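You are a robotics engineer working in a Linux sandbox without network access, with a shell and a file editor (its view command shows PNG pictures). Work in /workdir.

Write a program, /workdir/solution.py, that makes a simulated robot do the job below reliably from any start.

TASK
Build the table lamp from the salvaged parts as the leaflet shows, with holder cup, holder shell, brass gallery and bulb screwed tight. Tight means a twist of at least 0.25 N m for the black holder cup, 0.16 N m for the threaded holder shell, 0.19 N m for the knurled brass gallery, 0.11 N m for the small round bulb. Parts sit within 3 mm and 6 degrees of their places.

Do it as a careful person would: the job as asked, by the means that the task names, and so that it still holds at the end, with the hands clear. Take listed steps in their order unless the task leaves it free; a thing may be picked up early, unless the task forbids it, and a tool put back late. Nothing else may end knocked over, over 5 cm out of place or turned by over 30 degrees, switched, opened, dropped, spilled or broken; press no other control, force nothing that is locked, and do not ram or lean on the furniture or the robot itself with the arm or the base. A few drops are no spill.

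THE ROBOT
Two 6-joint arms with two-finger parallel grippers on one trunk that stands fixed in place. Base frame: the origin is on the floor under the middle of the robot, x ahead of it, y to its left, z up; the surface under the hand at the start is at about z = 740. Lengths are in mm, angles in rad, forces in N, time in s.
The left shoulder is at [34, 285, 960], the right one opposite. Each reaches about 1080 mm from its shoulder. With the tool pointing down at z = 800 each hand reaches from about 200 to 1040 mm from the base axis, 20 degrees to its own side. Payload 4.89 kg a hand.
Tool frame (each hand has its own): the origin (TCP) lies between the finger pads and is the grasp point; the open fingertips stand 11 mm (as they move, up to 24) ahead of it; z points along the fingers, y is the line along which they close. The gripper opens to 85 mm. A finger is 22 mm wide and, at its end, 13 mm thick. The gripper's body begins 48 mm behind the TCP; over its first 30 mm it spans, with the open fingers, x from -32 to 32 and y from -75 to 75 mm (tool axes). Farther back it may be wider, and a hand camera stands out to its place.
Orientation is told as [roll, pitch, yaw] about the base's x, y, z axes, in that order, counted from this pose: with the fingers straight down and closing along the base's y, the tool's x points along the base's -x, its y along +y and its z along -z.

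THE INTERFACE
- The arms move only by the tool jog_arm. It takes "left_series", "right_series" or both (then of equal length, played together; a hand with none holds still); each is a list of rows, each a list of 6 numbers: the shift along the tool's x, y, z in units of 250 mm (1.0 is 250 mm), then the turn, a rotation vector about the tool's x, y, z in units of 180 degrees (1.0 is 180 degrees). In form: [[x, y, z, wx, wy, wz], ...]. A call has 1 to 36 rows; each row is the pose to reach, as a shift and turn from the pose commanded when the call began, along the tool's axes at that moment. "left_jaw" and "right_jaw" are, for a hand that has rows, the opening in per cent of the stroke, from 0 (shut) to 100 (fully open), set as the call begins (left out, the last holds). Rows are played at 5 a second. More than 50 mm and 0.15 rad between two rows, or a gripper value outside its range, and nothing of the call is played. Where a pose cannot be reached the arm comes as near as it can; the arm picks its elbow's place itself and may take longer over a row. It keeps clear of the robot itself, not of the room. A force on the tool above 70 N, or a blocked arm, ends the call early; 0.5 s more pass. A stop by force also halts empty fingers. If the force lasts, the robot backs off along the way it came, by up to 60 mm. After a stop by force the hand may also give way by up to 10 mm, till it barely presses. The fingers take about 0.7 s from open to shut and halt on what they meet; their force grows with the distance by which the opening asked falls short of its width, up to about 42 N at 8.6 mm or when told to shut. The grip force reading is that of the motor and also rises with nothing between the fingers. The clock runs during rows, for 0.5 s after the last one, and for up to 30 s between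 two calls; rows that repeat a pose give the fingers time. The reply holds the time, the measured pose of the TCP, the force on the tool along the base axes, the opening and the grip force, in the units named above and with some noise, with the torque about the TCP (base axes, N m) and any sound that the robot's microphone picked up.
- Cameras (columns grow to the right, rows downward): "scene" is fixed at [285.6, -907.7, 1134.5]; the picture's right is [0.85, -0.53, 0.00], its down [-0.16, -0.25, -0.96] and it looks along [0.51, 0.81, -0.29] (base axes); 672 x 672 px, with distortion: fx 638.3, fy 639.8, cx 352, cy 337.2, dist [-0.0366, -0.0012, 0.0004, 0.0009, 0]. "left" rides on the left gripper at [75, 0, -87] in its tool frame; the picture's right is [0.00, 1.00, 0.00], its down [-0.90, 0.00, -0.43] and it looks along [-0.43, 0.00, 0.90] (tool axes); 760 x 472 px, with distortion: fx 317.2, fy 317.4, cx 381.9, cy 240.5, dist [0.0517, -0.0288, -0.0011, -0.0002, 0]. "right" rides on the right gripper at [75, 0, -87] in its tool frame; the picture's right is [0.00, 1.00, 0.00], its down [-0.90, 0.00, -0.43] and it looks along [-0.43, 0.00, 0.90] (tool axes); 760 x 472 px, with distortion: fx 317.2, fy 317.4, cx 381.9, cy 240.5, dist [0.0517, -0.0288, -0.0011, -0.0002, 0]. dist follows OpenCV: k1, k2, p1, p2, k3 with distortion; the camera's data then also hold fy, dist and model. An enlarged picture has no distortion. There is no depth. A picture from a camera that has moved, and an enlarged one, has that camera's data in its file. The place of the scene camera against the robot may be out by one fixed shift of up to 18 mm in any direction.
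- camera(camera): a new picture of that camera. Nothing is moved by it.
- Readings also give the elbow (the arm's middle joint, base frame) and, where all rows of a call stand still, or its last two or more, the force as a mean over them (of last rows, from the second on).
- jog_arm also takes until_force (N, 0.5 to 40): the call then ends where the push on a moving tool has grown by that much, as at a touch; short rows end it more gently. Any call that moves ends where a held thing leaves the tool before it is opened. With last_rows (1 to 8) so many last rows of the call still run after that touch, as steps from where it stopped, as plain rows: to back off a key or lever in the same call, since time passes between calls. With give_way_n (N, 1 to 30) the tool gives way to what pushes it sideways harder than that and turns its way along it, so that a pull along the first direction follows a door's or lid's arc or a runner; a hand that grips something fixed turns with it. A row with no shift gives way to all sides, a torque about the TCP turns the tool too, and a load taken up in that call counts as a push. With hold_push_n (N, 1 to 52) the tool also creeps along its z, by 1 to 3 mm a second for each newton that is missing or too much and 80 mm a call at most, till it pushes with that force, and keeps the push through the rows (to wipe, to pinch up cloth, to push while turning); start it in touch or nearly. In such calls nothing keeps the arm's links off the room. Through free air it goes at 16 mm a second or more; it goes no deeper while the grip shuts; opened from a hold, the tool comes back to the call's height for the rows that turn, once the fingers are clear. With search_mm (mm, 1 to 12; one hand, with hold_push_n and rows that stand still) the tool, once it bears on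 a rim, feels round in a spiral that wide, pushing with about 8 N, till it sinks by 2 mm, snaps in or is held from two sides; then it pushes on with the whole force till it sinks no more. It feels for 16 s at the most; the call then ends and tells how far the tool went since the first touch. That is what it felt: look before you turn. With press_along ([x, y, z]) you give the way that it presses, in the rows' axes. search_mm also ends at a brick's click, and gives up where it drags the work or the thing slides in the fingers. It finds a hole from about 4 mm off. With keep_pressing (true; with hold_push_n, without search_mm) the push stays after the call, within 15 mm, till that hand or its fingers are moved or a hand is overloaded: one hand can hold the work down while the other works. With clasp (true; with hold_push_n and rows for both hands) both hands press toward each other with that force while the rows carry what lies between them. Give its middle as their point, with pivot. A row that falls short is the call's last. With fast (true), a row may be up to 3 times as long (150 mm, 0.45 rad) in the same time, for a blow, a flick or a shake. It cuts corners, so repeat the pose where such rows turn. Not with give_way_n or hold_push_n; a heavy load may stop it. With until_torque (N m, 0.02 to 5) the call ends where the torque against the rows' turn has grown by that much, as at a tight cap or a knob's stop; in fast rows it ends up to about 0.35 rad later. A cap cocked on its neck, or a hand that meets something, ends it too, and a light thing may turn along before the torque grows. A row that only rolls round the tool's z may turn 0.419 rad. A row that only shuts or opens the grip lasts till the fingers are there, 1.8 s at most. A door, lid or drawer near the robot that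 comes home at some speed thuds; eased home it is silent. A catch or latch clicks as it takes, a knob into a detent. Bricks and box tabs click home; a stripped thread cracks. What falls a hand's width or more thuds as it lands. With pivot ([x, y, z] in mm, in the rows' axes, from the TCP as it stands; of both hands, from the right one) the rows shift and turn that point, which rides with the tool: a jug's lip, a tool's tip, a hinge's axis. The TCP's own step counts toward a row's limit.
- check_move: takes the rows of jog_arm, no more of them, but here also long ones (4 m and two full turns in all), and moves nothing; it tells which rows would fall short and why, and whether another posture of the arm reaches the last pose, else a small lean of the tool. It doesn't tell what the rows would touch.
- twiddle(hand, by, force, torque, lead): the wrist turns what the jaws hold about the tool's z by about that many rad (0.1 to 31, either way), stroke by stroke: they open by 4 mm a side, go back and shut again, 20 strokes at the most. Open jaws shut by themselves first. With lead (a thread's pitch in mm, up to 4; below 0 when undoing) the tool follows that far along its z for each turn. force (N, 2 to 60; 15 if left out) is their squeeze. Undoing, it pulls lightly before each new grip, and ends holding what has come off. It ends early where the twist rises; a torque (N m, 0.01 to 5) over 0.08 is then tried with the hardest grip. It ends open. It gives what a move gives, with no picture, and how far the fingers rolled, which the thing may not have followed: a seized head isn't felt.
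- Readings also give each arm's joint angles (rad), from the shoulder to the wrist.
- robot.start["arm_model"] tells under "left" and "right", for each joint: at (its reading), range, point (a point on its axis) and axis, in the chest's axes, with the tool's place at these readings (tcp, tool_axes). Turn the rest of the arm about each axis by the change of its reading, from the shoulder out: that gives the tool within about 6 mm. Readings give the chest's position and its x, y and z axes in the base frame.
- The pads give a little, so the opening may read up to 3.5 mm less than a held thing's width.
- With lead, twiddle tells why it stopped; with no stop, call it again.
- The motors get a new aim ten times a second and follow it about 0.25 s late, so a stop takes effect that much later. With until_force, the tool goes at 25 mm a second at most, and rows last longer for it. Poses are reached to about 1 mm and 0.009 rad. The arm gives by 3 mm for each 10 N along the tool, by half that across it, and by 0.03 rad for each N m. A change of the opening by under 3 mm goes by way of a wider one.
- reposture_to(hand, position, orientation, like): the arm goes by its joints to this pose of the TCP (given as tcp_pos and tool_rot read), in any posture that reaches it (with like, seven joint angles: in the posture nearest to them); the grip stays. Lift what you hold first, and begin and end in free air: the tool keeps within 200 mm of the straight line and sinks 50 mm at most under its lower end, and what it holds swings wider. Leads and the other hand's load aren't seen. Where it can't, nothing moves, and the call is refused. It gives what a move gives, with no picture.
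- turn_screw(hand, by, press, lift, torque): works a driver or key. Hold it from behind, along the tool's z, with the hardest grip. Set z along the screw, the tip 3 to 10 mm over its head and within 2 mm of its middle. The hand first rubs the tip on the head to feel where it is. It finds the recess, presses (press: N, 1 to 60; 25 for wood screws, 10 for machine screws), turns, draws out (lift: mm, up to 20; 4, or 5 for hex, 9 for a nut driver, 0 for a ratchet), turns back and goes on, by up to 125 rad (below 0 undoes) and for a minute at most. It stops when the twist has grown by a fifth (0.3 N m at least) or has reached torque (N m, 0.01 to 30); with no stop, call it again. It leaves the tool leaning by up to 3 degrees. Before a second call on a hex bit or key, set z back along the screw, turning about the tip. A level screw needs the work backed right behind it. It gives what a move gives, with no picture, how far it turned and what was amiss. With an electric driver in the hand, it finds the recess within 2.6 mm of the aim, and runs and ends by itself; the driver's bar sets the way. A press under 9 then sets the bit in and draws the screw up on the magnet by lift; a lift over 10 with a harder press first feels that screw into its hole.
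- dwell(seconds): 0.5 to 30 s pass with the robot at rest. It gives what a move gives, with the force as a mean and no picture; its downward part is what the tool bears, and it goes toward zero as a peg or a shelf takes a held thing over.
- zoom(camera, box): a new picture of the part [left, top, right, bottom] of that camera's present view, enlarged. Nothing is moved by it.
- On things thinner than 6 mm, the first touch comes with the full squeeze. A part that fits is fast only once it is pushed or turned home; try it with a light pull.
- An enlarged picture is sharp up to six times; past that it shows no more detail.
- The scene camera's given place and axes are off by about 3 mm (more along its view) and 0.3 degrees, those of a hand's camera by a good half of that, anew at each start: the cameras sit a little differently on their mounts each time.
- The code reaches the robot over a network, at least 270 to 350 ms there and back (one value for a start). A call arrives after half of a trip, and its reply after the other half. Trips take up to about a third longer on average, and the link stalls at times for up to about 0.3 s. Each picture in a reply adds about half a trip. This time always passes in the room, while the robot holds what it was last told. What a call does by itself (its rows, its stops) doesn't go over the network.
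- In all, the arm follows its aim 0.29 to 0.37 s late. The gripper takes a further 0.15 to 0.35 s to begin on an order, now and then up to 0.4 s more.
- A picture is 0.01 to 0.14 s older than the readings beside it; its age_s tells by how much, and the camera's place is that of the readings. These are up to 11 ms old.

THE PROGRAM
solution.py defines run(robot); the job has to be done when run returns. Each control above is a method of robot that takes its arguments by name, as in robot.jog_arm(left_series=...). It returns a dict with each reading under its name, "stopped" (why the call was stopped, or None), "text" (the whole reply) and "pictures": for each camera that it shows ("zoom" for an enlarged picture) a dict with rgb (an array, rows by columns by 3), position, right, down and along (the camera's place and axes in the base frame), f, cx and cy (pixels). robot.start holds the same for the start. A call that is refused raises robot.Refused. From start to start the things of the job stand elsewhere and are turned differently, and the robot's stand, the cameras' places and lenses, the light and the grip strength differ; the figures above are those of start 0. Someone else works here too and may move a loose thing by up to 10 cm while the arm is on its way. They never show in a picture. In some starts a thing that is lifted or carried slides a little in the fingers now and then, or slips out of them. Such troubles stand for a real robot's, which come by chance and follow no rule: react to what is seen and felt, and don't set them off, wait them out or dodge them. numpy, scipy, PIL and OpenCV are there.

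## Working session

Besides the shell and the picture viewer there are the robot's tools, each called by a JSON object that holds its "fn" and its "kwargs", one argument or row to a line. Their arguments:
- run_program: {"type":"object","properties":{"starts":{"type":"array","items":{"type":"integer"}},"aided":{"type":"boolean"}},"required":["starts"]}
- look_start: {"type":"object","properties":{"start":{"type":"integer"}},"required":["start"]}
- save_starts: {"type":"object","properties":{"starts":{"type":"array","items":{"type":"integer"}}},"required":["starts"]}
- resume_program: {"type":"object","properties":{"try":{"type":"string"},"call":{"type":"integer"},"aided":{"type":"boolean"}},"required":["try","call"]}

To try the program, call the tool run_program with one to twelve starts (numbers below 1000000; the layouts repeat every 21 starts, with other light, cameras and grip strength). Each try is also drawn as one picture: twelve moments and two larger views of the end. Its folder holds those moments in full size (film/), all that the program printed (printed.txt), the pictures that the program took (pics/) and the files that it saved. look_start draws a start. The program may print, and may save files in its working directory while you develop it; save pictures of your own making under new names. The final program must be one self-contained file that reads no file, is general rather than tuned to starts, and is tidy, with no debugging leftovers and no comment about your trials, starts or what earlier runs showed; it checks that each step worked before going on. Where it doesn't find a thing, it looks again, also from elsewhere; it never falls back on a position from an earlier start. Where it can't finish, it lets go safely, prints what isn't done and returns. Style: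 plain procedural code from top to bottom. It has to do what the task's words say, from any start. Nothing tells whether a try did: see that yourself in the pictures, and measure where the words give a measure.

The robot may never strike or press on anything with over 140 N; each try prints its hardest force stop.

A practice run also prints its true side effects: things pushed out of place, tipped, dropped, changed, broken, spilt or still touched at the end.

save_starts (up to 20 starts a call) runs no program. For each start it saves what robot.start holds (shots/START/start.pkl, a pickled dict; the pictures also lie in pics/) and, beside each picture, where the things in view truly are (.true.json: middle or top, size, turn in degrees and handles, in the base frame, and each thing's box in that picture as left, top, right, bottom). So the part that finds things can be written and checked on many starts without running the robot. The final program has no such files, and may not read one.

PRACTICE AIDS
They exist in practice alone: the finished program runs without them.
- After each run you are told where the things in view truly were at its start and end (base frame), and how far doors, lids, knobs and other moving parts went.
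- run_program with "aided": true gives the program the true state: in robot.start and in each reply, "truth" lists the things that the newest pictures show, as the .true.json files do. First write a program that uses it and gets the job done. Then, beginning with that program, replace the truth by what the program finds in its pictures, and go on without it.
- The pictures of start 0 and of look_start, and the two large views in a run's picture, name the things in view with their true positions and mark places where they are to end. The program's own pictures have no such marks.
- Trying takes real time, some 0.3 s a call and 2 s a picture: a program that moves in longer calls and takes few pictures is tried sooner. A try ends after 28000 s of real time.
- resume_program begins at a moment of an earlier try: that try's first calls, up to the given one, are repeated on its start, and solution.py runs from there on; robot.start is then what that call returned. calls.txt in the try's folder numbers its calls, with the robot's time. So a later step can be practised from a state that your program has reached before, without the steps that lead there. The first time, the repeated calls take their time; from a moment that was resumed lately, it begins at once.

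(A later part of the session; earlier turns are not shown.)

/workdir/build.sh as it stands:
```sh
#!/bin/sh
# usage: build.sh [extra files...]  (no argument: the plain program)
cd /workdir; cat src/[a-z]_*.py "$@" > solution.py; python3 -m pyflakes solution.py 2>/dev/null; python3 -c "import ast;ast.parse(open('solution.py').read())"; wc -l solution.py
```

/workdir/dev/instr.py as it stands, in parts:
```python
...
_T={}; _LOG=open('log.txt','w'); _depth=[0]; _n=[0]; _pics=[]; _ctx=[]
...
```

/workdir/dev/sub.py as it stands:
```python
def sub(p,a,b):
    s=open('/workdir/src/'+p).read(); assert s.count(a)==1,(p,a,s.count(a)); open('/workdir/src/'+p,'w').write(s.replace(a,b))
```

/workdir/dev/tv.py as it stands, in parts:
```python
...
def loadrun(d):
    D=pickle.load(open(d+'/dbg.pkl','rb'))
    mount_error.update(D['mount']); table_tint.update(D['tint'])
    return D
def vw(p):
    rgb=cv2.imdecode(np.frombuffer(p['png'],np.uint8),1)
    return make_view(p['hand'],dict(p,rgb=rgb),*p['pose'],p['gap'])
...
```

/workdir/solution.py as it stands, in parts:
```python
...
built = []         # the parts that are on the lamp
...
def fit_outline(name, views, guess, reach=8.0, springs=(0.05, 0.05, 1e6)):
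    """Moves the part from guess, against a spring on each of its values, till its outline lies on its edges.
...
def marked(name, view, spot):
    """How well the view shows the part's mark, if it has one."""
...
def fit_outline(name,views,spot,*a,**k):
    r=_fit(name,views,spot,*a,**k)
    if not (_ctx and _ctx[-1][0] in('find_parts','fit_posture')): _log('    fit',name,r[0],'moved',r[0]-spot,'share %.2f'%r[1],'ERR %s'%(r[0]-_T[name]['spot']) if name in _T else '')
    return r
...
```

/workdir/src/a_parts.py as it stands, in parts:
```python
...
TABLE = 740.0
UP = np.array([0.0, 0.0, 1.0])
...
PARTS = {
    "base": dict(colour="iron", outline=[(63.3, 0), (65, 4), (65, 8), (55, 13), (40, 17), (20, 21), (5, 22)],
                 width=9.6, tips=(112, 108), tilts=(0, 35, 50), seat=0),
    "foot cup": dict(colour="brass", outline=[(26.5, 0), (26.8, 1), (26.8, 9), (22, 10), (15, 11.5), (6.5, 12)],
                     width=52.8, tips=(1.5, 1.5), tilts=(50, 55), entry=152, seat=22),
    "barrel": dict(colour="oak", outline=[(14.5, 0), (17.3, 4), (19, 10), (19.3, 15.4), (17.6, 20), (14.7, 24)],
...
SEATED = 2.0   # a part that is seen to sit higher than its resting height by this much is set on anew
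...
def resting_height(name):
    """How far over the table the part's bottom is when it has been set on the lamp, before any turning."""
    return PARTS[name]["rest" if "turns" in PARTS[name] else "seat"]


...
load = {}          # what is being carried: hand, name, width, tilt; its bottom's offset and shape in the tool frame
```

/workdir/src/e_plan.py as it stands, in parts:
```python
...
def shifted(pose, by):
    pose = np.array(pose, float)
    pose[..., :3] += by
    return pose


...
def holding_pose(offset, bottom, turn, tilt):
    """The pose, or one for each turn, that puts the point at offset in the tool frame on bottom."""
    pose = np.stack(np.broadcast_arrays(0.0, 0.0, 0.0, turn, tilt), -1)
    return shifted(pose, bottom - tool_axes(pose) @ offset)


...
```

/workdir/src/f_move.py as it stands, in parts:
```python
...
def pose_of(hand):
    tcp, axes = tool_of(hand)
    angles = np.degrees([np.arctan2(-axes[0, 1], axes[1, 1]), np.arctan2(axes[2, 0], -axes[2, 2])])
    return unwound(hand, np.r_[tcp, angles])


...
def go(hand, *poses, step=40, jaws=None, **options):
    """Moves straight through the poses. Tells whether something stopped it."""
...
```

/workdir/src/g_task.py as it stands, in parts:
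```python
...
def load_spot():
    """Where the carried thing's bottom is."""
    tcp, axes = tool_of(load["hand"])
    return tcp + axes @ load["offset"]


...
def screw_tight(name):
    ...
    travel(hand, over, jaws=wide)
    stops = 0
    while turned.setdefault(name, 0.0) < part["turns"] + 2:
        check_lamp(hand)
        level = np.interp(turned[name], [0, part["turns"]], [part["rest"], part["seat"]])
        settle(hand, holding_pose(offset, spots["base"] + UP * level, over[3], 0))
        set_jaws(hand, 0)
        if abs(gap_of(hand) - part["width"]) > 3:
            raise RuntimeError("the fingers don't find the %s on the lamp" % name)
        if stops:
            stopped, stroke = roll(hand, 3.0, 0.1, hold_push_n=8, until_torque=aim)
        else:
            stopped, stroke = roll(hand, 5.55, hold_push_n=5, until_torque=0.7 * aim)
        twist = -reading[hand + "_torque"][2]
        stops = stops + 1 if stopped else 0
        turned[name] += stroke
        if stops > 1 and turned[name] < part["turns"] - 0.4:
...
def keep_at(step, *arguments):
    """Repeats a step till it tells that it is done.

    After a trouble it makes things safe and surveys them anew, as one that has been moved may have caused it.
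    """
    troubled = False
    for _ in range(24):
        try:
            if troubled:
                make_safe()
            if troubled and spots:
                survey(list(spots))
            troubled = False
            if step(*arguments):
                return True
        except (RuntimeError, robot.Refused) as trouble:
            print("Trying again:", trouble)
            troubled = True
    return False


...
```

```bash
cd /workdir && cat > dev/e17.py <<'E'


# ======== experiment: parts let go cocked, or falsely seen too high ========
_seen=seen_on_lamp; _lower=lower_onto_lamp; _false=set(); _cock=set(); _rng=None
def seen_on_lamp(name):
    r=_seen(name)
    if r is not None and r>SEATED: print('seen high',name,round(r,1),'true',_T[name]['spot'][2]-TABLE-resting_height(name),'tilt',_T[name]['tilt'])
    if name in _false and r is not None and r<=SEATED:
        _false.discard(name); print('false alarm',name); return 2.5
    return r
def lower_onto_lamp():
    hand,name=load['hand'],load['name']
    if name not in _cock: return _lower()
    _cock.discard(name); a=_rng.uniform(0,6.28); size=dict(gallery=2.5,shade=3.0).get(name,1.2)
    pose=pose_of(hand); pose[4]+=_rng.choice([-1,1])*7
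    goal=holding_pose(load['offset'],load_spot()+size*np.array([np.cos(a),np.sin(a),0])+UP*3,pose[3],pose[4])
    go(hand,goal)
    go(hand,shifted(pose_of(hand),UP*(TABLE+resting_height(name)+4-load_spot()[2])),step=3,until_force=3)
    print('cocked',name,'let go %.1f high'%(load_spot()[2]-TABLE-resting_height(name))); return True
_job=_run
def _exp(r):
    global _rng
    _rng=np.random.default_rng(int(r.start['pictures']['left']['rgb'].sum()))
    _cock.update(['gallery','shade',str(_rng.choice(['holder cup','shell','bulb']))])
    _false.update(['gallery']+[str(n) for n in _rng.choice(list(PARTS)[1:],4,replace=False)])
    _job(r)
_run=_exp
E
./build.sh dev/instr.py dev/e17.py
```

```text
1479 solution.py
```

{"fn": "run_program", "kwargs": {
  "starts": [625,63007,1,3,6,9],
  "aided": true
}}

```text
start 625: the program ran to its end; ended at 8674 s after 3453 calls; force stops 0; side effects: none; picture: runs/038_start625/film.png
truly, at the start (base frame, mm): cast iron lamp base middle [881.0, -97.0, 816.0], turned 33.0 degrees; brass foot cup middle [871.0, 288.0, 746.0], turned -91.0 degrees; turned oak barrel middle [795.0, -427.0, 752.0], turned -175.0 degrees; brown reel insulator middle [746.0, 68.0, 754.0], turned -58.0 degrees; white porcelain disc middle [791.0, -310.0, 747.0], turned -8.0 degrees; green glazed ball middle [808.0, 181.0, 754.0], turned 63.0 degrees; brass neck sleeve middle [931.0, 223.0, 747.0], turned 155.0 degrees; porcelain holder insert middle [1091.0, -368.0, 753.0], turned 161.0 degrees; cream glass shade middle [854.0, -537.0, 780.0], turned 43.0 degrees; black holder cup middle [738.0, -65.0, 754.0], turned -86.0 degrees; threaded holder shell middle [733.0, 253.0, 759.0], turned -66.0 degrees; knurled brass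 gallery middle [970.0, -256.0, 748.0], turned -90.0 degrees; small round bulb middle [982.0, 134.0, 776.0], turned 139.0 degrees
truly, at the end (base frame, mm): cast iron lamp base middle [834.0, -137.0, 816.0], turned -27.0 degrees; brass foot cup middle [833.0, -138.0, 768.0], turned -157.0 degrees; turned oak barrel middle [833.0, -138.0, 786.0], turned 128.0 degrees; brown reel insulator middle [833.0, -139.0, 812.0], turned -125.0 degrees; white porcelain disc middle [833.0, -138.0, 833.0], turned -74.0 degrees; green glazed ball middle [834.0, -138.0, 854.0], turned -3.0 degrees; brass neck sleeve middle [833.0, -139.0, 875.0], turned 89.0 degrees; porcelain holder insert middle [840.0, -239.0, 753.0], turned 27.0 degrees; cream glass shade middle [854.0, -537.0, 780.0], turned 43.0 degrees; black holder cup middle [833.0, -138.0, 896.0], turned -172.0 degrees; threaded holder shell middle [733.0, 253.0, 759.0], turned -66.0 degrees; knurled brass gallery middle [970.0, -256.0, 748.0], turned -90.0 degrees; small round bulb middle [982.0, 134.0, 776.0], turned 139.0 degrees
false alarm reel
false alarm disc
false alarm ball
The holder cup is screwed home; the twist reads 0.28 N m.
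Trying again: the insert doesn't go on the lamp
Trying again: the insert doesn't go on the lamp
Trying again: the insert doesn't go on the lamp
Trying again: the insert doesn't go on the lamp
Trying again: the insert doesn't go on the lamp
Trying again: the insert doesn't go on the lamp
Trying again: the insert doesn't go on the lamp
Trying again: the insert doesn't go on the lamp
Trying again: the insert doesn't go on the lamp
Trying again: the insert doesn't go on the lamp
Trying again: the insert doesn't go on the lamp
Trying again: the insert doesn't go on the lamp
Trying again: the insert doesn't go on the lamp
Trying again: the insert doesn't go on the lamp
Trying again: the insert doesn't go on the lamp
Trying again: the insert doesn't go on the lamp
Trying again: the insert doesn't go on the lamp
Trying again: the insert doesn't go on the lamp
Trying again: the insert doesn't go on the lamp
Trying again: the insert doesn't go on the lamp
Trying again: the insert doesn't go on the lamp
Trying again: the insert doesn't go on the lamp
Trying again: the insert doesn't go on the lamp
Trying again: the insert doesn't go on the lamp
Not done: insert, shell, gallery, bulb, shade
MB 204 built 7 sim 8674 real 14538

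start 63007: the program ran to its end; ended at 2260 s after 994 calls; force stops 0; side effects: none; picture: runs/038_start63007/film.png
truly, at the start (base frame, mm): cast iron lamp base middle [856.0, 96.0, 816.0], turned -77.0 degrees; brass foot cup middle [749.0, 244.0, 746.0], turned -141.0 degrees; turned oak barrel middle [704.0, -227.0, 752.0], turned -141.0 degrees; brown reel insulator middle [892.0, 435.0, 754.0], turned -87.0 degrees; white porcelain disc middle [1024.0, 24.0, 747.0], turned -51.0 degrees; green glazed ball middle [1025.0, -69.0, 754.0], turned -136.0 degrees; brass neck sleeve middle [729.0, -43.0, 747.0], turned 51.0 degrees; porcelain holder insert middle [861.0, -229.0, 753.0], turned 80.0 degrees; cream glass shade middle [928.0, -85.0, 780.0], turned -22.0 degrees; black holder cup middle [793.0, -308.0, 754.0], turned -20.0 degrees; threaded holder shell middle [735.0, 363.0, 759.0], turned 22.0 degrees; knurled brass gallery middle [790.0, -177.0, 748.0], turned -4.0 degrees; small round bulb middle [927.0, 258.0, 776.0], turned -118.0 degrees
truly, at the end (base frame, mm): cast iron lamp base middle [833.0, 103.0, 816.0], turned -82.0 degrees; brass foot cup middle [831.0, 103.0, 768.0], turned -162.0 degrees; turned oak barrel middle [831.0, 103.0, 786.0], turned -145.0 degrees; brown reel insulator middle [831.0, 103.0, 812.0], turned -102.0 degrees; white porcelain disc middle [830.0, 102.0, 833.0], turned -65.0 degrees; green glazed ball middle [830.0, 103.0, 854.0], turned -140.0 degrees; brass neck sleeve middle [831.0, 102.0, 875.0], turned 46.0 degrees; cream glass shade middle [879.0, -79.0, 780.0], turned -22.0 degrees; black holder cup middle [831.0, 103.0, 896.0], turned -112.0 degrees; threaded holder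 shell middle [831.0, 103.0, 923.0], turned 30.0 degrees; knurled brass gallery middle [836.0, 99.0, 942.0], turned 40.0 degrees; small round bulb middle [927.0, 258.0, 776.0], turned -118.0 degrees
false alarm foot cup
false alarm ball
false alarm sleeve
The holder cup is screwed home; the twist reads 0.38 N m.
Trying again: the insert doesn't go on the lamp
Trying again: the insert doesn't go on the lamp
cocked shell let go 3.5 high
The shell is screwed home; the twist reads 0.26 N m.
Trying again: the gallery slipped out of the fingers
cocked gallery let go 19.7 high
Stopped: can't find the gallery
Not done: gallery, bulb, shade
MB 167 built 9 sim 2260 real 2523

start 1: the program ran to its end; ended at 4915 s after 2306 calls; force stops 0; side effects: none; picture: runs/038_start1/film.png
truly, at the start (base frame, mm): cast iron lamp base middle [838.0, -111.0, 816.0], turned 95.0 degrees; brass foot cup middle [791.0, 65.0, 746.0], turned 35.0 degrees; turned oak barrel middle [665.0, -163.0, 752.0], turned -111.0 degrees; brown reel insulator middle [684.0, -36.0, 754.0], turned 152.0 degrees; white porcelain disc middle [785.0, -298.0, 747.0], turned -112.0 degrees; green glazed ball middle [693.0, 126.0, 754.0], turned 105.0 degrees; brass neck sleeve middle [873.0, 129.0, 747.0], turned 13.0 degrees; porcelain holder insert middle [635.0, -257.0, 753.0], turned 123.0 degrees; cream glass shade middle [681.0, -481.0, 780.0], turned 54.0 degrees; black holder cup middle [876.0, -246.0, 754.0], turned 40.0 degrees; threaded holder shell middle [662.0, 59.0, 759.0], turned 11.0 degrees; knurled brass gallery middle [687.0, -367.0, 748.0], turned -124.0 degrees; small round bulb middle [827.0, 194.0, 776.0], turned -64.0 degrees; lamp leaflet middle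 [1078.0, -248.0, 873.0], turned -86.0 degrees; wooden bulb stand middle [880.0, 40.0, 751.0], turned -90.0 degrees
truly, at the end (base frame, mm): cast iron lamp base middle [840.0, -113.0, 816.0], turned 88.0 degrees; brass foot cup middle [841.0, -113.0, 768.0], turned 47.0 degrees; turned oak barrel middle [842.0, -112.0, 786.0], turned -130.0 degrees; brown reel insulator middle [842.0, -112.0, 812.0], turned 137.0 degrees; white porcelain disc middle [841.0, -112.0, 833.0], turned -121.0 degrees; green glazed ball middle [841.0, -112.0, 854.0], turned 98.0 degrees; brass neck sleeve middle [842.0, -113.0, 875.0], turned 4.0 degrees; porcelain holder insert middle [842.0, -112.0, 905.0], turned -22.0 degrees; cream glass shade middle [681.0, -481.0, 780.0], turned 54.0 degrees; black holder cup middle [842.0, -113.0, 896.0], turned 0.0 degrees; threaded holder shell middle [842.0, -113.0, 923.0], turned 9.0 degrees; knurled brass gallery middle [842.0, -113.0, 927.0], turned 45.0 degrees; small round bulb middle [782.0, -486.0, 759.0], turned 150.0 degrees
false alarm barrel
false alarm ball
The holder cup is screwed home; the twist reads 0.30 N m.
Trying again: the insert doesn't go on the lamp
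Trying again: the insert doesn't go on the lamp
Trying again: the insert slipped out of the fingers
The shell is screwed home; the twist reads 0.24 N m.
Trying again: the gallery slipped out of the fingers
cocked gallery let go 17.2 high
seen high gallery 8.1 true -4.0 tilt 21
Trying again: the gallery doesn't go on the lamp
false alarm gallery
The gallery is screwed home; the twist reads 0.27 N m.
cocked bulb let go 9.0 high
false alarm bulb
Trying again: the hand met something on its way down to the bulb
Trying again: the fingers don't find the bulb on the lamp
Trying again: the fingers don't find the bulb on the lamp
Trying again: the fingers don't find the bulb on the lamp
Trying again: the fingers don't find the bulb on the lamp
Trying again: the fingers don't find the bulb on the lamp
Trying again: the fingers don't find the bulb on the lamp
Trying again: the fingers don't find the bulb on the lamp
Trying again: the fingers don't find the bulb on the lamp
Trying again: the fingers don't find the bulb on the lamp
Trying again: the fingers don't find the bulb on the lamp
Trying again: the fingers don't find the bulb on the lamp
Trying again: the fingers don't find the bulb on the lamp
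Trying again: the fingers don't find the bulb on the lamp
Trying again: the fingers don't find the bulb on the lamp
Trying again: the fingers don't find the bulb on the lamp
Trying again: the fingers don't find the bulb on the lamp
Trying again: the fingers don't find the bulb on the lamp
Trying again: the fingers don't find the bulb on the lamp
Trying again: the fingers don't find the bulb on the lamp
Trying again: the fingers don't find the bulb on the lamp
Trying again: the fingers don't find the bulb on the lamp
Trying again: the fingers don't find the bulb on the lamp
Not done: bulb, shade
MB 230 built 11 sim 4915 real 5044

start 3: the program ran to its end; ended at 7529 s after 2884 calls; force stops 0; side effects: none; picture: runs/038_start3/film.png
truly, at the start (base frame, mm): cast iron lamp base middle [718.0, -187.0, 816.0], turned -86.0 degrees; brass foot cup middle [762.0, 83.0, 746.0], turned -170.0 degrees; turned oak barrel middle [767.0, -518.0, 752.0], turned 31.0 degrees; brown reel insulator middle [889.0, 197.0, 754.0], turned 49.0 degrees; white porcelain disc middle [860.0, -278.0, 747.0], turned -126.0 degrees; green glazed ball middle [876.0, -158.0, 754.0], turned 116.0 degrees; brass neck sleeve middle [609.0, -25.0, 747.0], turned 31.0 degrees; porcelain holder insert middle [757.0, -449.0, 753.0], turned -173.0 degrees; cream glass shade middle [663.0, -382.0, 780.0], turned -149.0 degrees; black holder cup middle [591.0, -124.0, 754.0], turned -26.0 degrees; threaded holder shell middle [737.0, 196.0, 759.0], turned 157.0 degrees; knurled brass gallery middle [790.0, -365.0, 748.0], turned -72.0 degrees; small round bulb middle [716.0, -22.0, 776.0], turned -10.0 degrees; wooden bulb stand middle [880.0, -10.0, 751.0], turned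 -90.0 degrees
truly, at the end (base frame, mm): cast iron lamp base middle [709.0, -215.0, 816.0], turned -143.0 degrees; brass foot cup middle [709.0, -214.0, 768.0], turned 131.0 degrees; turned oak barrel middle [708.0, -214.0, 786.0], turned -24.0 degrees; brown reel insulator middle [708.0, -214.0, 812.0], turned -7.0 degrees; white porcelain disc middle [708.0, -214.0, 833.0], turned 177.0 degrees; green glazed ball middle [708.0, -214.0, 854.0], turned 59.0 degrees; brass neck sleeve middle [708.0, -214.0, 875.0], turned -25.0 degrees; porcelain holder insert middle [760.0, -301.0, 753.0], turned -153.0 degrees; cream glass shade middle [663.0, -382.0, 780.0], turned -149.0 degrees; black holder cup middle [708.0, -214.0, 896.0], turned -104.0 degrees; threaded holder shell middle [737.0, 196.0, 759.0], turned 157.0 degrees; knurled brass gallery middle [790.0, -365.0, 748.0], turned -72.0 degrees; small round bulb middle [716.0, -22.0, 776.0], turned -10.0 degrees
false alarm ball
false alarm holder cup
The holder cup is screwed home; the twist reads 0.32 N m.
Trying again: the insert doesn't go on the lamp
Trying again: the insert doesn't go on the lamp
Trying again: the insert doesn't go on the lamp
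Trying again: the insert doesn't go on the lamp
Trying again: the insert doesn't go on the lamp
Trying again: the insert doesn't go on the lamp
Trying again: the insert doesn't go on the lamp
Trying again: the insert doesn't go on the lamp
Trying again: the insert doesn't go on the lamp
Trying again: the insert doesn't go on the lamp
Trying again: the insert doesn't go on the lamp
Trying again: the insert doesn't go on the lamp
Trying again: the insert doesn't go on the lamp
Trying again: the insert doesn't go on the lamp
Trying again: the insert doesn't go on the lamp
Trying again: the insert doesn't go on the lamp
Trying again: the insert doesn't go on the lamp
Trying again: the insert doesn't go on the lamp
Trying again: the insert doesn't go on the lamp
Trying again: the insert doesn't go on the lamp
Not done: insert, shell, gallery, bulb, shade
MB 213 built 7 sim 7529 real 12609

start 6: the program ran to its end; ended at 2853 s after 1220 calls; force stops 0; side effects: none; picture: runs/038_start6/film.png
truly, at the start (base frame, mm): cast iron lamp base middle [728.0, -23.0, 816.0], turned -22.0 degrees; brass foot cup middle [694.0, 335.0, 746.0], turned -80.0 degrees; turned oak barrel middle [710.0, -373.0, 752.0], turned -171.0 degrees; brown reel insulator middle [707.0, 220.0, 754.0], turned 157.0 degrees; white porcelain disc middle [662.0, -190.0, 747.0], turned 2.0 degrees; green glazed ball middle [994.0, -60.0, 754.0], turned -121.0 degrees; brass neck sleeve middle [916.0, -92.0, 747.0], turned -111.0 degrees; porcelain holder insert middle [721.0, -486.0, 753.0], turned -155.0 degrees; cream glass shade middle [852.0, -243.0, 780.0], turned 95.0 degrees; black holder cup middle [758.0, -196.0, 754.0], turned 78.0 degrees; threaded holder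 shell middle [806.0, 157.0, 759.0], turned -137.0 degrees; knurled brass gallery middle [888.0, -373.0, 748.0], turned 8.0 degrees; small round bulb middle [863.0, 54.0, 776.0], turned 38.0 degrees; wooden bulb stand middle [930.0, 90.0, 751.0], turned -90.0 degrees
truly, at the end (base frame, mm): cast iron lamp base middle [725.0, -28.0, 816.0], turned -37.0 degrees; brass foot cup middle [724.0, -31.0, 768.0], turned -14.0 degrees; turned oak barrel middle [724.0, -29.0, 786.0], turned 114.0 degrees; brown reel insulator middle [724.0, -30.0, 812.0], turned 139.0 degrees; white porcelain disc middle [724.0, -30.0, 833.0], turned -13.0 degrees; green glazed ball middle [723.0, -30.0, 854.0], turned -134.0 degrees; brass neck sleeve middle [724.0, -30.0, 875.0], turned -125.0 degrees; porcelain holder insert middle [723.0, -30.0, 905.0], turned -97.0 degrees; cream glass shade middle [852.0, -243.0, 780.0], turned 95.0 degrees; black holder cup middle [724.0, -30.0, 896.0], turned 31.0 degrees; threaded holder shell middle [724.0, -30.0, 923.0], turned -138.0 degrees; knurled brass gallery middle [723.0, -41.0, 942.0], turned 6.0 degrees; small round bulb middle [863.0, 54.0, 776.0], turned 38.0 degrees
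false alarm disc
false alarm ball
false alarm sleeve
false alarm holder cup
The holder cup is screwed home; the twist reads 0.31 N m.
Trying again: the insert doesn't go on the lamp
Trying again: the insert doesn't go on the lamp
Trying again: the insert doesn't go on the lamp
Trying again: the insert doesn't go on the lamp
The shell is screwed home; the twist reads 0.29 N m.
cocked gallery let go 16.5 high
false alarm gallery
Stopped: can't find the gallery
Not done: gallery, bulb, shade
MB 181 built 9 sim 2852 real 3836

start 9: the program ran to its end; ended at 3804 s after 1704 calls; force stops 0; side effects: none; picture: runs/038_start9/film.png
truly, at the start (base frame, mm): cast iron lamp base middle [695.0, 155.0, 816.0], turned -173.0 degrees; brass foot cup middle [847.0, 1.0, 746.0], turned 176.0 degrees; turned oak barrel middle [713.0, -237.0, 752.0], turned -164.0 degrees; brown reel insulator middle [696.0, 317.0, 754.0], turned -119.0 degrees; white porcelain disc middle [684.0, -351.0, 747.0], turned -23.0 degrees; green glazed ball middle [567.0, 106.0, 754.0], turned 16.0 degrees; brass neck sleeve middle [657.0, -30.0, 747.0], turned 93.0 degrees; porcelain holder insert middle [565.0, -6.0, 753.0], turned -32.0 degrees; cream glass shade middle [611.0, -172.0, 780.0], turned 21.0 degrees; black holder cup middle [866.0, 88.0, 754.0], turned 142.0 degrees; threaded holder shell middle [800.0, 436.0, 759.0], turned -93.0 degrees; knurled brass gallery middle [760.0, -137.0, 748.0], turned 12.0 degrees; small round bulb middle [605.0, 276.0, 776.0], turned 167.0 degrees
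truly, at the end (base frame, mm): cast iron lamp base middle [692.0, 159.0, 816.0], turned -180.0 degrees; brass foot cup middle [692.0, 161.0, 768.0], turned -173.0 degrees; turned oak barrel middle [692.0, 160.0, 786.0], turned 128.0 degrees; brown reel insulator middle [693.0, 161.0, 812.0], turned -153.0 degrees; white porcelain disc middle [692.0, 161.0, 833.0], turned -30.0 degrees; green glazed ball middle [692.0, 162.0, 854.0], turned 10.0 degrees; brass neck sleeve middle [693.0, 161.0, 875.0], turned 86.0 degrees; porcelain holder insert middle [693.0, 161.0, 905.0], turned -43.0 degrees; cream glass shade middle [611.0, -172.0, 780.0], turned 21.0 degrees; black holder cup middle [692.0, 161.0, 896.0], turned 107.0 degrees; threaded holder shell middle [692.0, 161.0, 923.0], turned -89.0 degrees; knurled brass gallery middle [695.0, 153.0, 942.0], turned 1.0 degrees; small round bulb middle [605.0, 276.0, 776.0], turned 167.0 degrees
false alarm foot cup
cocked holder cup let go 4.6 high
false alarm holder cup
The holder cup is screwed home; the twist reads 0.37 N m.
Trying again: the insert doesn't go on the lamp
The shell is screwed home; the twist reads 0.26 N m.
cocked gallery let go 15.3 high
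seen high gallery 8.3 true -5.0 tilt 22
false alarm gallery
Trying again: the fingers don't find the gallery on the lamp
Trying again: the fingers don't find the gallery on the lamp
Trying again: the fingers don't find the gallery on the lamp
Trying again: the fingers don't find the gallery on the lamp
Trying again: the fingers don't find the gallery on the lamp
Trying again: the fingers don't find the gallery on the lamp
Trying again: the fingers don't find the gallery on the lamp
Trying again: the fingers don't find the gallery on the lamp
Trying again: the fingers don't find the gallery on the lamp
Trying again: the fingers don't find the gallery on the lamp
Trying again: the fingers don't find the gallery on the lamp
Trying again: the fingers don't find the gallery on the lamp
Trying again: the fingers don't find the gallery on the lamp
Trying again: the fingers don't find the gallery on the lamp
Trying again: the fingers don't find the gallery on the lamp
Trying again: the fingers don't find the gallery on the lamp
Trying again: the fingers don't find the gallery on the lamp
Trying again: the fingers don't find the gallery on the lamp
Trying again: the fingers don't find the gallery on the lamp
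Trying again: the fingers don't find the gallery on the lamp
Trying again: the fingers don't find the gallery on the lamp
Not done: gallery, bulb, shade
MB 180 built 10 sim 3804 real 3689
```

```bash
cd /workdir && cp solution_v8.py.bak solution.py && diff src_v8/g_task.py src/g_task.py | head -230; diff src_v8/a_parts.py src/a_parts.py; grep -n -A9 "> lower_onto_lamp.*insert" runs/038_start3/log.txt | head -24 | cut -c1-170
```

```text
108,110c108,112
<     """Tells whether the part is seen to sit on the lamp at the right height."""
<     part = PARTS[name]
<     bottom = spots["base"] + UP * part["rest" if "turns" in part else "seat"]
---
>     """How far over its resting height the part is seen to sit on the lamp; None if it isn't seen there.
> 
>     Where no single view shows it in its place, it is fitted to all of them at once, also higher up.
>     """
>     bottom, views, springs = spots["base"] + UP * resting_height(name), [], (3, 3, 0.02)
112,114c114,116
<         spot, share = fit_outline(name, [view], bottom, reach=4, springs=(30, 30, 0.02))
<         if marked(name, view, bottom) > 0.7 or share > 0.45 and abs(spot[2] - bottom[2]) < 3:
<             return True
---
>         spot, share = fit_outline(name, [view], bottom, 4, springs)
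>         if marked(name, view, bottom) > 0.7 or share > 0.45 and -5 < spot[2] - bottom[2] < SEATED:
>             return 0.0
116c118,121
<     return False
---
>         views.append(view)
>     fits = [fit_outline(name, views, bottom + UP * rise, 4, springs) for rise in range(0, 25, 5) if views]
>     spot, share = max(fits, key=lambda fit: fit[1], default=(bottom, 0))
>     return spot[2] - bottom[2] if share > 0.45 and spot[2] > bottom[2] - 5 else None
130c135
< def close_on(hand, name, grip, bottom, lean=0):
---
> def close_on(hand, name, grip, spot, lean=0, by_ends=False):
131a137
>     width, tilt = grip_width(name, by_ends), grip[4] + lean
135,143c141,153
<     if abs(gap_of(hand) - PARTS[name]["width"]) < (6 if lean else 3):
<         tcp, axes = tool_of(hand)
<         load.update(hand=hand, name=name, tilt=grip[4] + lean, offset=(bottom - tcp) @ axes * [1, 0, 1])
<         del spots[name]
<         return True
<     set_jaws(hand, opening(name))
<     doubt(name)
<     go(hand, shifted(grip, UP * hover_height(name)))
<     return False
---
>     if abs(gap_of(hand) - width) > (6 if lean or by_ends else 3):
>         set_jaws(hand, opening(name, by_ends))
>         doubt(name)
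>         go(hand, shifted(grip, UP * hover_height(name)))
>         return False
>     tcp, axes = tool_of(hand)
>     if by_ends:
>         offset, shape = (spot[:3] - tcp) @ axes, (placed(solid(name), spot) - spot[:3]) @ axes
>     else:
>         offset, shape = (spot[:3] - tcp) @ axes * [1, 0, 1], solid(name) @ tool_axes(np.array([0, 0, 0, 0, tilt]))
>     load.update(hand=hand, name=name, width=width, tilt=tilt, offset=offset, shape=shape)
>     spots.pop(name, None)
>     return True
180c190
< def let_go(hand, name, clear_level):
---
> def let_go(hand, clear_level):
183c193
<     set_jaws(hand, min(PARTS[name]["width"] + 12, 85))
---
>     set_jaws(hand, gap_of(hand) + 12)
195c205
<     points = load_points() @ axes.T
---
>     points = (load["offset"] + load["shape"]) @ axes.T
209c219
<     let_go(hand, name, TABLE + full_height(name))
---
>     let_go(hand, TABLE + full_height(name))
213c223,226
<     """Looks closely at a part that has moved. If it has fallen, it is turned toward upright and set down again."""
---
>     """Looks closely at a part that has moved. If it has fallen, it is turned toward upright and set down again.
> 
>     Where it lies too near something for that, it is first taken by its two ends and laid in the open.
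>     """
223a237,239
>     by_ends = score == -np.inf and 60 < lean < 120
>     if by_ends:
>         score, hand, grip = plan_end_grip(name, spot)
226c242
<     travel(hand, shifted(grip, UP * 70), jaws=opening(name))
---
>     travel(hand, shifted(grip, UP * 70), jaws=opening(name, by_ends))
228c244
<     if close_on(hand, name, grip, spot[:3], lean):
---
>     if close_on(hand, name, grip, spot, 0 if by_ends else lean, by_ends):
260c276
<         let_go(hand, "base", TABLE + ROD_TOP)
---
>         let_go(hand, TABLE + ROD_TOP)
294,295c310,311
<     hand, part = load["hand"], PARTS[load["name"]]
<     entry, rest = TABLE + part["entry"], TABLE + part.get("rest", part["seat"])
---
>     hand, name = load["hand"], load["name"]
>     entry, rest = TABLE + PARTS[name]["entry"], TABLE + resting_height(name)
304a321,325
> def lift_off_lamp():
>     rise = TABLE + PARTS[load["name"]]["entry"] + 20 - load_spot()[2]
>     go(load["hand"], shifted(pose_of(load["hand"]), UP * rise), step=5, give_way_n=2)
> 
> 
309d329
<     go(hand, shifted(pose_of(hand), UP * hover_height(name)), step=20)
323c343
<             let_go(hand, name, TABLE + max(lamp_top(), top_on_lamp(name)))
---
>             let_go(hand, TABLE + max(lamp_top(), top_on_lamp(name)))
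325c345
<         go(hand, shifted(pose_of(hand), UP * (TABLE + part["entry"] + 20 - load_spot()[2])), step=5, give_way_n=2)
---
>         lift_off_lamp()
328a349,364
> def put_on_anew(name, rise):
>     """Takes a part that is caught too high on the lamp off again, and sets it on once more."""
>     part = PARTS[name]
>     plans = [(*plan_place(hand, name, spots["base"], tilt), hand) for hand in HANDS for tilt in part["tilts"]]
>     score, home, hand = max(plans, key=lambda plan: plan[0] - 0.2 * plan[1][4])
>     if score == -np.inf:
>         raise LookupError("can't get at the " + name)
>     level = resting_height(name) + rise
>     grip, over = (shifted(home, UP * (bottom - part["seat"])) for bottom in (level, part["entry"] + 20))
>     travel(hand, over, jaws=opening(name))
>     settle(hand, over, 1.0)
>     if close_on(hand, name, grip, spots["base"] + UP * level):
>         lift_off_lamp()
>         put_on()
> 
> 
367c403
<             let_go(hand, name, TABLE + lamp_top())
---
>             let_go(hand, TABLE + lamp_top())
385a422
>         go(hand, shifted(pose_of(hand), UP * hover_height(name)), step=20)
402,403d438
<     if name not in built and name not in spots and seen_on_lamp(name):
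<         built.append(name)
405,406c440,447
<         fetch(name)
<     elif "turns" in PARTS[name]:
---
>         rise = None if name in spots else seen_on_lamp(name)
>         if rise is None:
>             fetch(name)
>         elif rise > SEATED:
>             put_on_anew(name, rise)
>         else:
>             built.append(name)
>     if name in built and "turns" in PARTS[name]:
30c30
<     "base": dict(colour="dark", outline=[(63.3, 0), (65, 4), (65, 8), (55, 13), (40, 17), (20, 21), (5, 22)],
---
>     "base": dict(colour="iron", outline=[(63.3, 0), (65, 4), (65, 8), (55, 13), (40, 17), (20, 21), (5, 22)],
63a64
> SEATED = 2.0   # a part that is seen to sit higher than its resting height by this much is set on anew
80a82,86
> def resting_height(name):
>     """How far over the table the part's bottom is when it has been set on the lamp, before any turning."""
>     return PARTS[name]["rest" if "turns" in PARTS[name] else "seat"]
> 
> 
97c103
< load = {}          # what is being carried: hand, name, tilt and its bottom's offset in the tool frame
---
> load = {}          # what is being carried: hand, name, width, tilt; its bottom's offset and shape in the tool frame
784: 892.9    > lower_onto_lamp ()  {hand right, name insert, width 30.10, tilt 0.00, offset [ 0.6 -0.4 37.2]}
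785- 895.0         #408 r 5 until_force=4 [ 715.6 -186.9  941.1  120.     0.2] F [-0.5 -0.4  0.2] Tz 0.01 gap 29.1  
786- 895.0           T insert [ 716. -188.  904.] tilt 1 yaw 176.0  inhand [ 1.1  0.3 24.1]
787- 896.6         #409 r 5 until_force=6 give_way_n=2 [ 715.6 -186.7  934.5  120.     0.2] F [-0.2 -0.3  0.7] Tz -0.01 gap 29.1 ose now lies on the row's line, as far al
788- 896.6           T insert [ 716. -188.  897.] tilt 1 yaw 176.0  inhand [ 1.3  0.4 24.5]
789- 904.2         #410 r 5 hold_push_n=8 search_mm=4 [ 714.9 -187.2  934.5  120.7   -0.3] F [ 1.9  3.6 -0.2] Tz 0.0 gap 29.1 d from two sides; the commanded pose is now 
790- 905.5         #411 r 4 until_force=6 give_way_n=2 [ 715.  -187.   934.4  120.7   -0.3] F [-0.4 -0.8  1.2] Tz -0.02 gap 29.1 ose now lies on the row's line, as far al
791- 923.2         #412 r 5 hold_push_n=8 search_mm=4 [ 715.6 -187.4  934.4  119.4   -0.6] F [-0.2  3.   6.5] Tz -0.01 gap 29.1  [0.8, -0.2, 0.0]
792- 924.5         #413 r 4 until_force=6 give_way_n=2 [ 715.5 -187.5  934.5  119.3   -0.4] F [-0.1  0.2  1.3] Tz -0.03 gap 29.1 ose now lies on the row's line, as far al
793- 942.0         #414 r 5 hold_push_n=8 search_mm=4 [ 715.8 -187.5  934.4  119.    -0.7] F [-3.6  2.8  6.8] Tz -0.01 gap 29.1  [0.3, -0.1, -0.1]
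--
815: 952.9    > lower_onto_lamp ()  {hand right, name insert, width 30.10, tilt 0.00, offset [ 0.6 -0.4 37.6]}
816- 955.0         #423 r 5 until_force=4 [ 716.  -187.2  941.8  120.     0.2] F [-0.8  0.6 -0.4] Tz 0.0 gap 29.1  
817- 955.0           T insert [ 716. -188.  905.] tilt 0 yaw 176.0  inhand [ 0.6  0.2 23.8]
818- 956.7         #424 r 5 until_force=6 give_way_n=2 [ 715.6 -187.1  934.3  120.    -0. ] F [-1.5  0.2  0.3] Tz -0.01 gap 29.1 ose now lies on the row's line, as far al
819- 956.7           T insert [ 716. -188.  897.] tilt 0 yaw 176.0  inhand [ 1.   0.2 24.3]
820- 964.2         #425 r 5 hold_push_n=8 search_mm=4 [ 714.8 -187.9  934.4  120.7   -0.6] F [1.4 4.3 0.6] Tz 0.02 gap 29.1 d from two sides; the commanded pose is now th
821- 965.5         #426 r 3 until_force=6 give_way_n=2 [ 715.  -187.7  934.4  120.7   -0.5] F [0.5 0.  1.9] Tz 0.0 gap 29.1 ose now lies on the row's line, as far along a
822- 983.1         #427 r 5 hold_push_n=8 search_mm=4 [ 718.7 -188.9  935.3  120.5   -1.3] F [-10.5   5.3  11.8] Tz -0.06 gap 29.1  [3.8, -1.5, 0.9]
823- 983.1           T base [ 717.  -188.1  739. ] tilt 1 yaw -87.0 
824- 983.1           T barrel [ 717. -189.  775.] tilt 1 yaw 32.0 
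--
867:1017.9    > lower_onto_lamp ()  {hand right, name insert, width 30.10, tilt 0.00, offset [ 0.5 -0.3 37.3]}
868-1019.9         #442 r 5 until_force=4 [ 716.  -187.4  946.2  120.    -0. ] F [-1.2  0.6  0. ] Tz -0.05 gap 29.1 ose now lies on the row's line, as far along as the to
```

```bash
cd /workdir && for d in runs/038_*; do echo $d; awk '/> seen_on_lamp/{n=$4" "$5; c=0} /fit /&&n!=""{if($3!="base"){c++; last=$0}} /< seen_on_lamp/{printf "%s%s/%d ", n,$NF,c; n=""}' $d/log.txt; echo; done; grep -h "real " runs/03[0-4]_*/printed.txt | head -5; grep -c "Trying again" runs/0[23]*/printed.txt | grep -v ":0" | grep -v 038_ | tr '\n' ' '
```

```text
runs/038_start1
(foot cup)0.00/1 (barrel) 0.00/1 (barrel) 0.00/1 (reel) 0.00/1 (disc) 0.00/1 (ball) 0.00/1 (ball) 0.00/1 (sleeve) 0.00/1 (holder cup)0.00/1 (insert) 0.00/1 (shell) 0.00/1 (gallery) 8.09/8 (gallery) 0.00/1 (gallery) 0.00/1 (bulb) 0.00/1 (bulb) 0.00/1 
runs/038_start3
(foot cup)0.00/1 (barrel) 0.00/1 (reel) 0.00/1 (disc) 0.00/1 (ball) 0.00/1 (ball) 0.00/1 (sleeve) 0.00/1 (holder cup)0.00/1 (holder cup)0.00/1 
runs/038_start6
(foot cup)0.00/1 (barrel) 0.00/1 (reel) 0.00/1 (disc) 0.00/1 (disc) 0.00/1 (ball) 0.00/1 (ball) 0.00/1 (sleeve) 0.00/1 (sleeve) 0.00/1 (holder cup)0.00/1 (holder cup)0.00/1 (insert) 0.00/1 (shell) 0.00/1 (gallery) 0.00/1 
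runs/038_start625
(foot cup)0.00/1 (barrel) 0.00/1 (reel) 0.00/1 (reel) 0.00/1 (disc) 0.00/1 (disc) 0.00/1 (ball) 0.00/1 (ball) 0.00/1 (sleeve) 0.00/1 (holder cup)0.00/1 
runs/038_start63007
(foot cup)0.00/1 (foot cup)0.00/1 (barrel) 0.00/1 (reel) 0.00/1 (disc) 0.00/1 (ball) 0.00/1 (ball) 0.00/1 (sleeve) 0.00/1 (sleeve) 0.00/1 (holder cup)0.00/1 (insert) 0.00/1 (shell) 0.00/1 
runs/038_start9
(foot cup)0.00/1 (foot cup)0.00/1 (barrel) 0.00/1 (reel) 0.00/1 (disc) 0.00/1 (ball) 0.00/1 (sleeve) 0.00/1 (holder cup)0.00/1 (holder cup)0.00/1 (insert) 0.00/1 (shell) 0.00/1 (gallery) 8.28/8 (gallery) 0.00/3 (gallery) 0.00/1 
MB 183 built 12 sim 1396 real 2226
MB 197 built 12 sim 1780 real 2379
MB 165 built 12 sim 1683 real 1959
MB 184 built 12 sim 1618 real 2108
MB 191 built 12 sim 1427 real 2020
runs/020_start138/printed.txt:1 runs/020_start139/printed.txt:4 runs/020_start140/printed.txt:5 runs/020_start141/printed.txt:4 runs/020_start142/printed.txt:5 runs/020_start143/printed.txt:5 runs/020_start144/printed.txt:5 runs/020_start145/printed.txt:4 runs/021_start215/printed.txt:2 runs/021_start218/printed.txt:1 runs/021_start220/printed.txt:1 runs/022_start223/printed.txt:1 runs/022_start224/printed.txt:1 runs/022_start226/printed.txt:1 runs/022_start228/printed.txt:1 runs/022_start229/printed.txt:1 runs/022_start4205/printed.txt:9 runs/023_start217/printed.txt:1 runs/026_start318/printed.txt:1 runs/027_start400/printed.txt:1 runs/027_start403/printed.txt:1 runs/031_start507/printed.txt:2 runs/031_start511/printed.txt:1 runs/031_start519/printed.txt:2 runs/032_start610/printed.txt:1 runs/036_start2/printed.txt:2 
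```

```bash
cd /workdir && python3 - <<'E'
exec(open('dev/sub.py').read())
sub('g_task.py','''    hand, name = load["hand"], load["name"]
    entry, rest = TABLE + PARTS[name]["entry"], TABLE + resting_height(name)
''','''    hand, part = load["hand"], PARTS[load["name"]]
    entry, rest = TABLE + part["entry"], TABLE + part.get("rest", part["seat"])
''')
sub('g_task.py','''            raise RuntimeError("the fingers don't find''','''            built.remove(name)
            raise RuntimeError("the fingers don't find''')
sub('g_task.py','''    troubled = False
    for _ in range(24):
        try:''','''    troubled, troubles = False, 0
    for _ in range(24):
        try:''')
sub('g_task.py','''            print("Trying again:", trouble)
            troubled = True
''','''            print("Trouble:", trouble)
            troubled, troubles = True, troubles + 1
            if troubles == 6:
                break
''')
sub('g_task.py','"""Repeats a step till it tells that it is done.\n','"""Repeats a step till it tells that it is done, and gives up at the sixth trouble.\n')
E
./build.sh; awk 'length>120' solution.py | wc -l
cat > dev/t25.py <<'E'
exec(open('/workdir/dev/tv.py').read())
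res={}
for d in sys.argv[1:]:
    D=loadrun(d); done=set()
    for p in D['pics'][::-1]:
        c=p['ctx'][-1] if p['ctx'] else ('',)
        if c[0]=='seen_on_lamp' and c[1] in('shade','bulb','insert','gallery') and c[1] not in done and 'base' in p['spots']:
            n=c[1]; done.add(n); v=vw(p); b=p['spots']['base']+UP*resting_height(n)
            s,sh=fit_outline(n,[v],b,4,(3,3,.02)); res.setdefault(n,[]).append('%.1f/%.2f%s'%(s[2]-b[2],sh,'m'*bool(marked(n,v,b)>.7)))
for n,r in res.items(): print(n,' '.join(r))
E
OMP_NUM_THREADS=1 timeout 50 python3 dev/t25.py $(ls -d runs/01[89]_*/dbg.pkl | sed 's,/dbg.pkl,,' | head -20)
```

```text
1384 solution.py
0
shade -0.3/0.97 -0.4/0.99 -1.2/0.95 0.0/0.97 -1.3/0.99 0.1/0.98 -0.2/0.97 -0.0/0.93 -0.8/0.97 -0.3/0.97 -0.9/0.99 -0.7/0.99
bulb -0.8/0.88m -1.5/0.88m -1.5/0.86m -0.7/0.87m -2.0/0.35m -1.4/0.86m -0.9/0.88m -1.6/0.85m -1.7/0.86m -1.7/0.67m -1.2/0.68m -0.8/0.87m
gallery -0.7/0.98 -0.0/0.99 -0.7/0.99 -0.5/0.98 -0.8/0.98 -0.6/0.98 -0.4/0.99 -1.0/0.97 -0.9/0.97 -1.0/0.99 -0.5/0.98 -0.9/0.98
insert -6.3/0.30m -0.9/0.52m -0.3/0.54m 0.7/0.54m -0.9/0.52m -0.8/0.54m -0.5/0.53m -0.3/0.53m -0.5/0.53m -1.0/0.54m -0.8/0.53m -0.3/0.56m
```

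```bash
cd /workdir && rm -rf src_v9 && cp -r src src_v9 && cp solution.py solution_v9.py.bak && grep -c "instrumentation\|_exp" solution.py; python3 -c "print([s%21 for s in (714,716,719,721,724,725,727,728,730,731,733,734)])"
```

```text
0
[0, 2, 5, 7, 10, 11, 13, 14, 16, 17, 19, 20]
```

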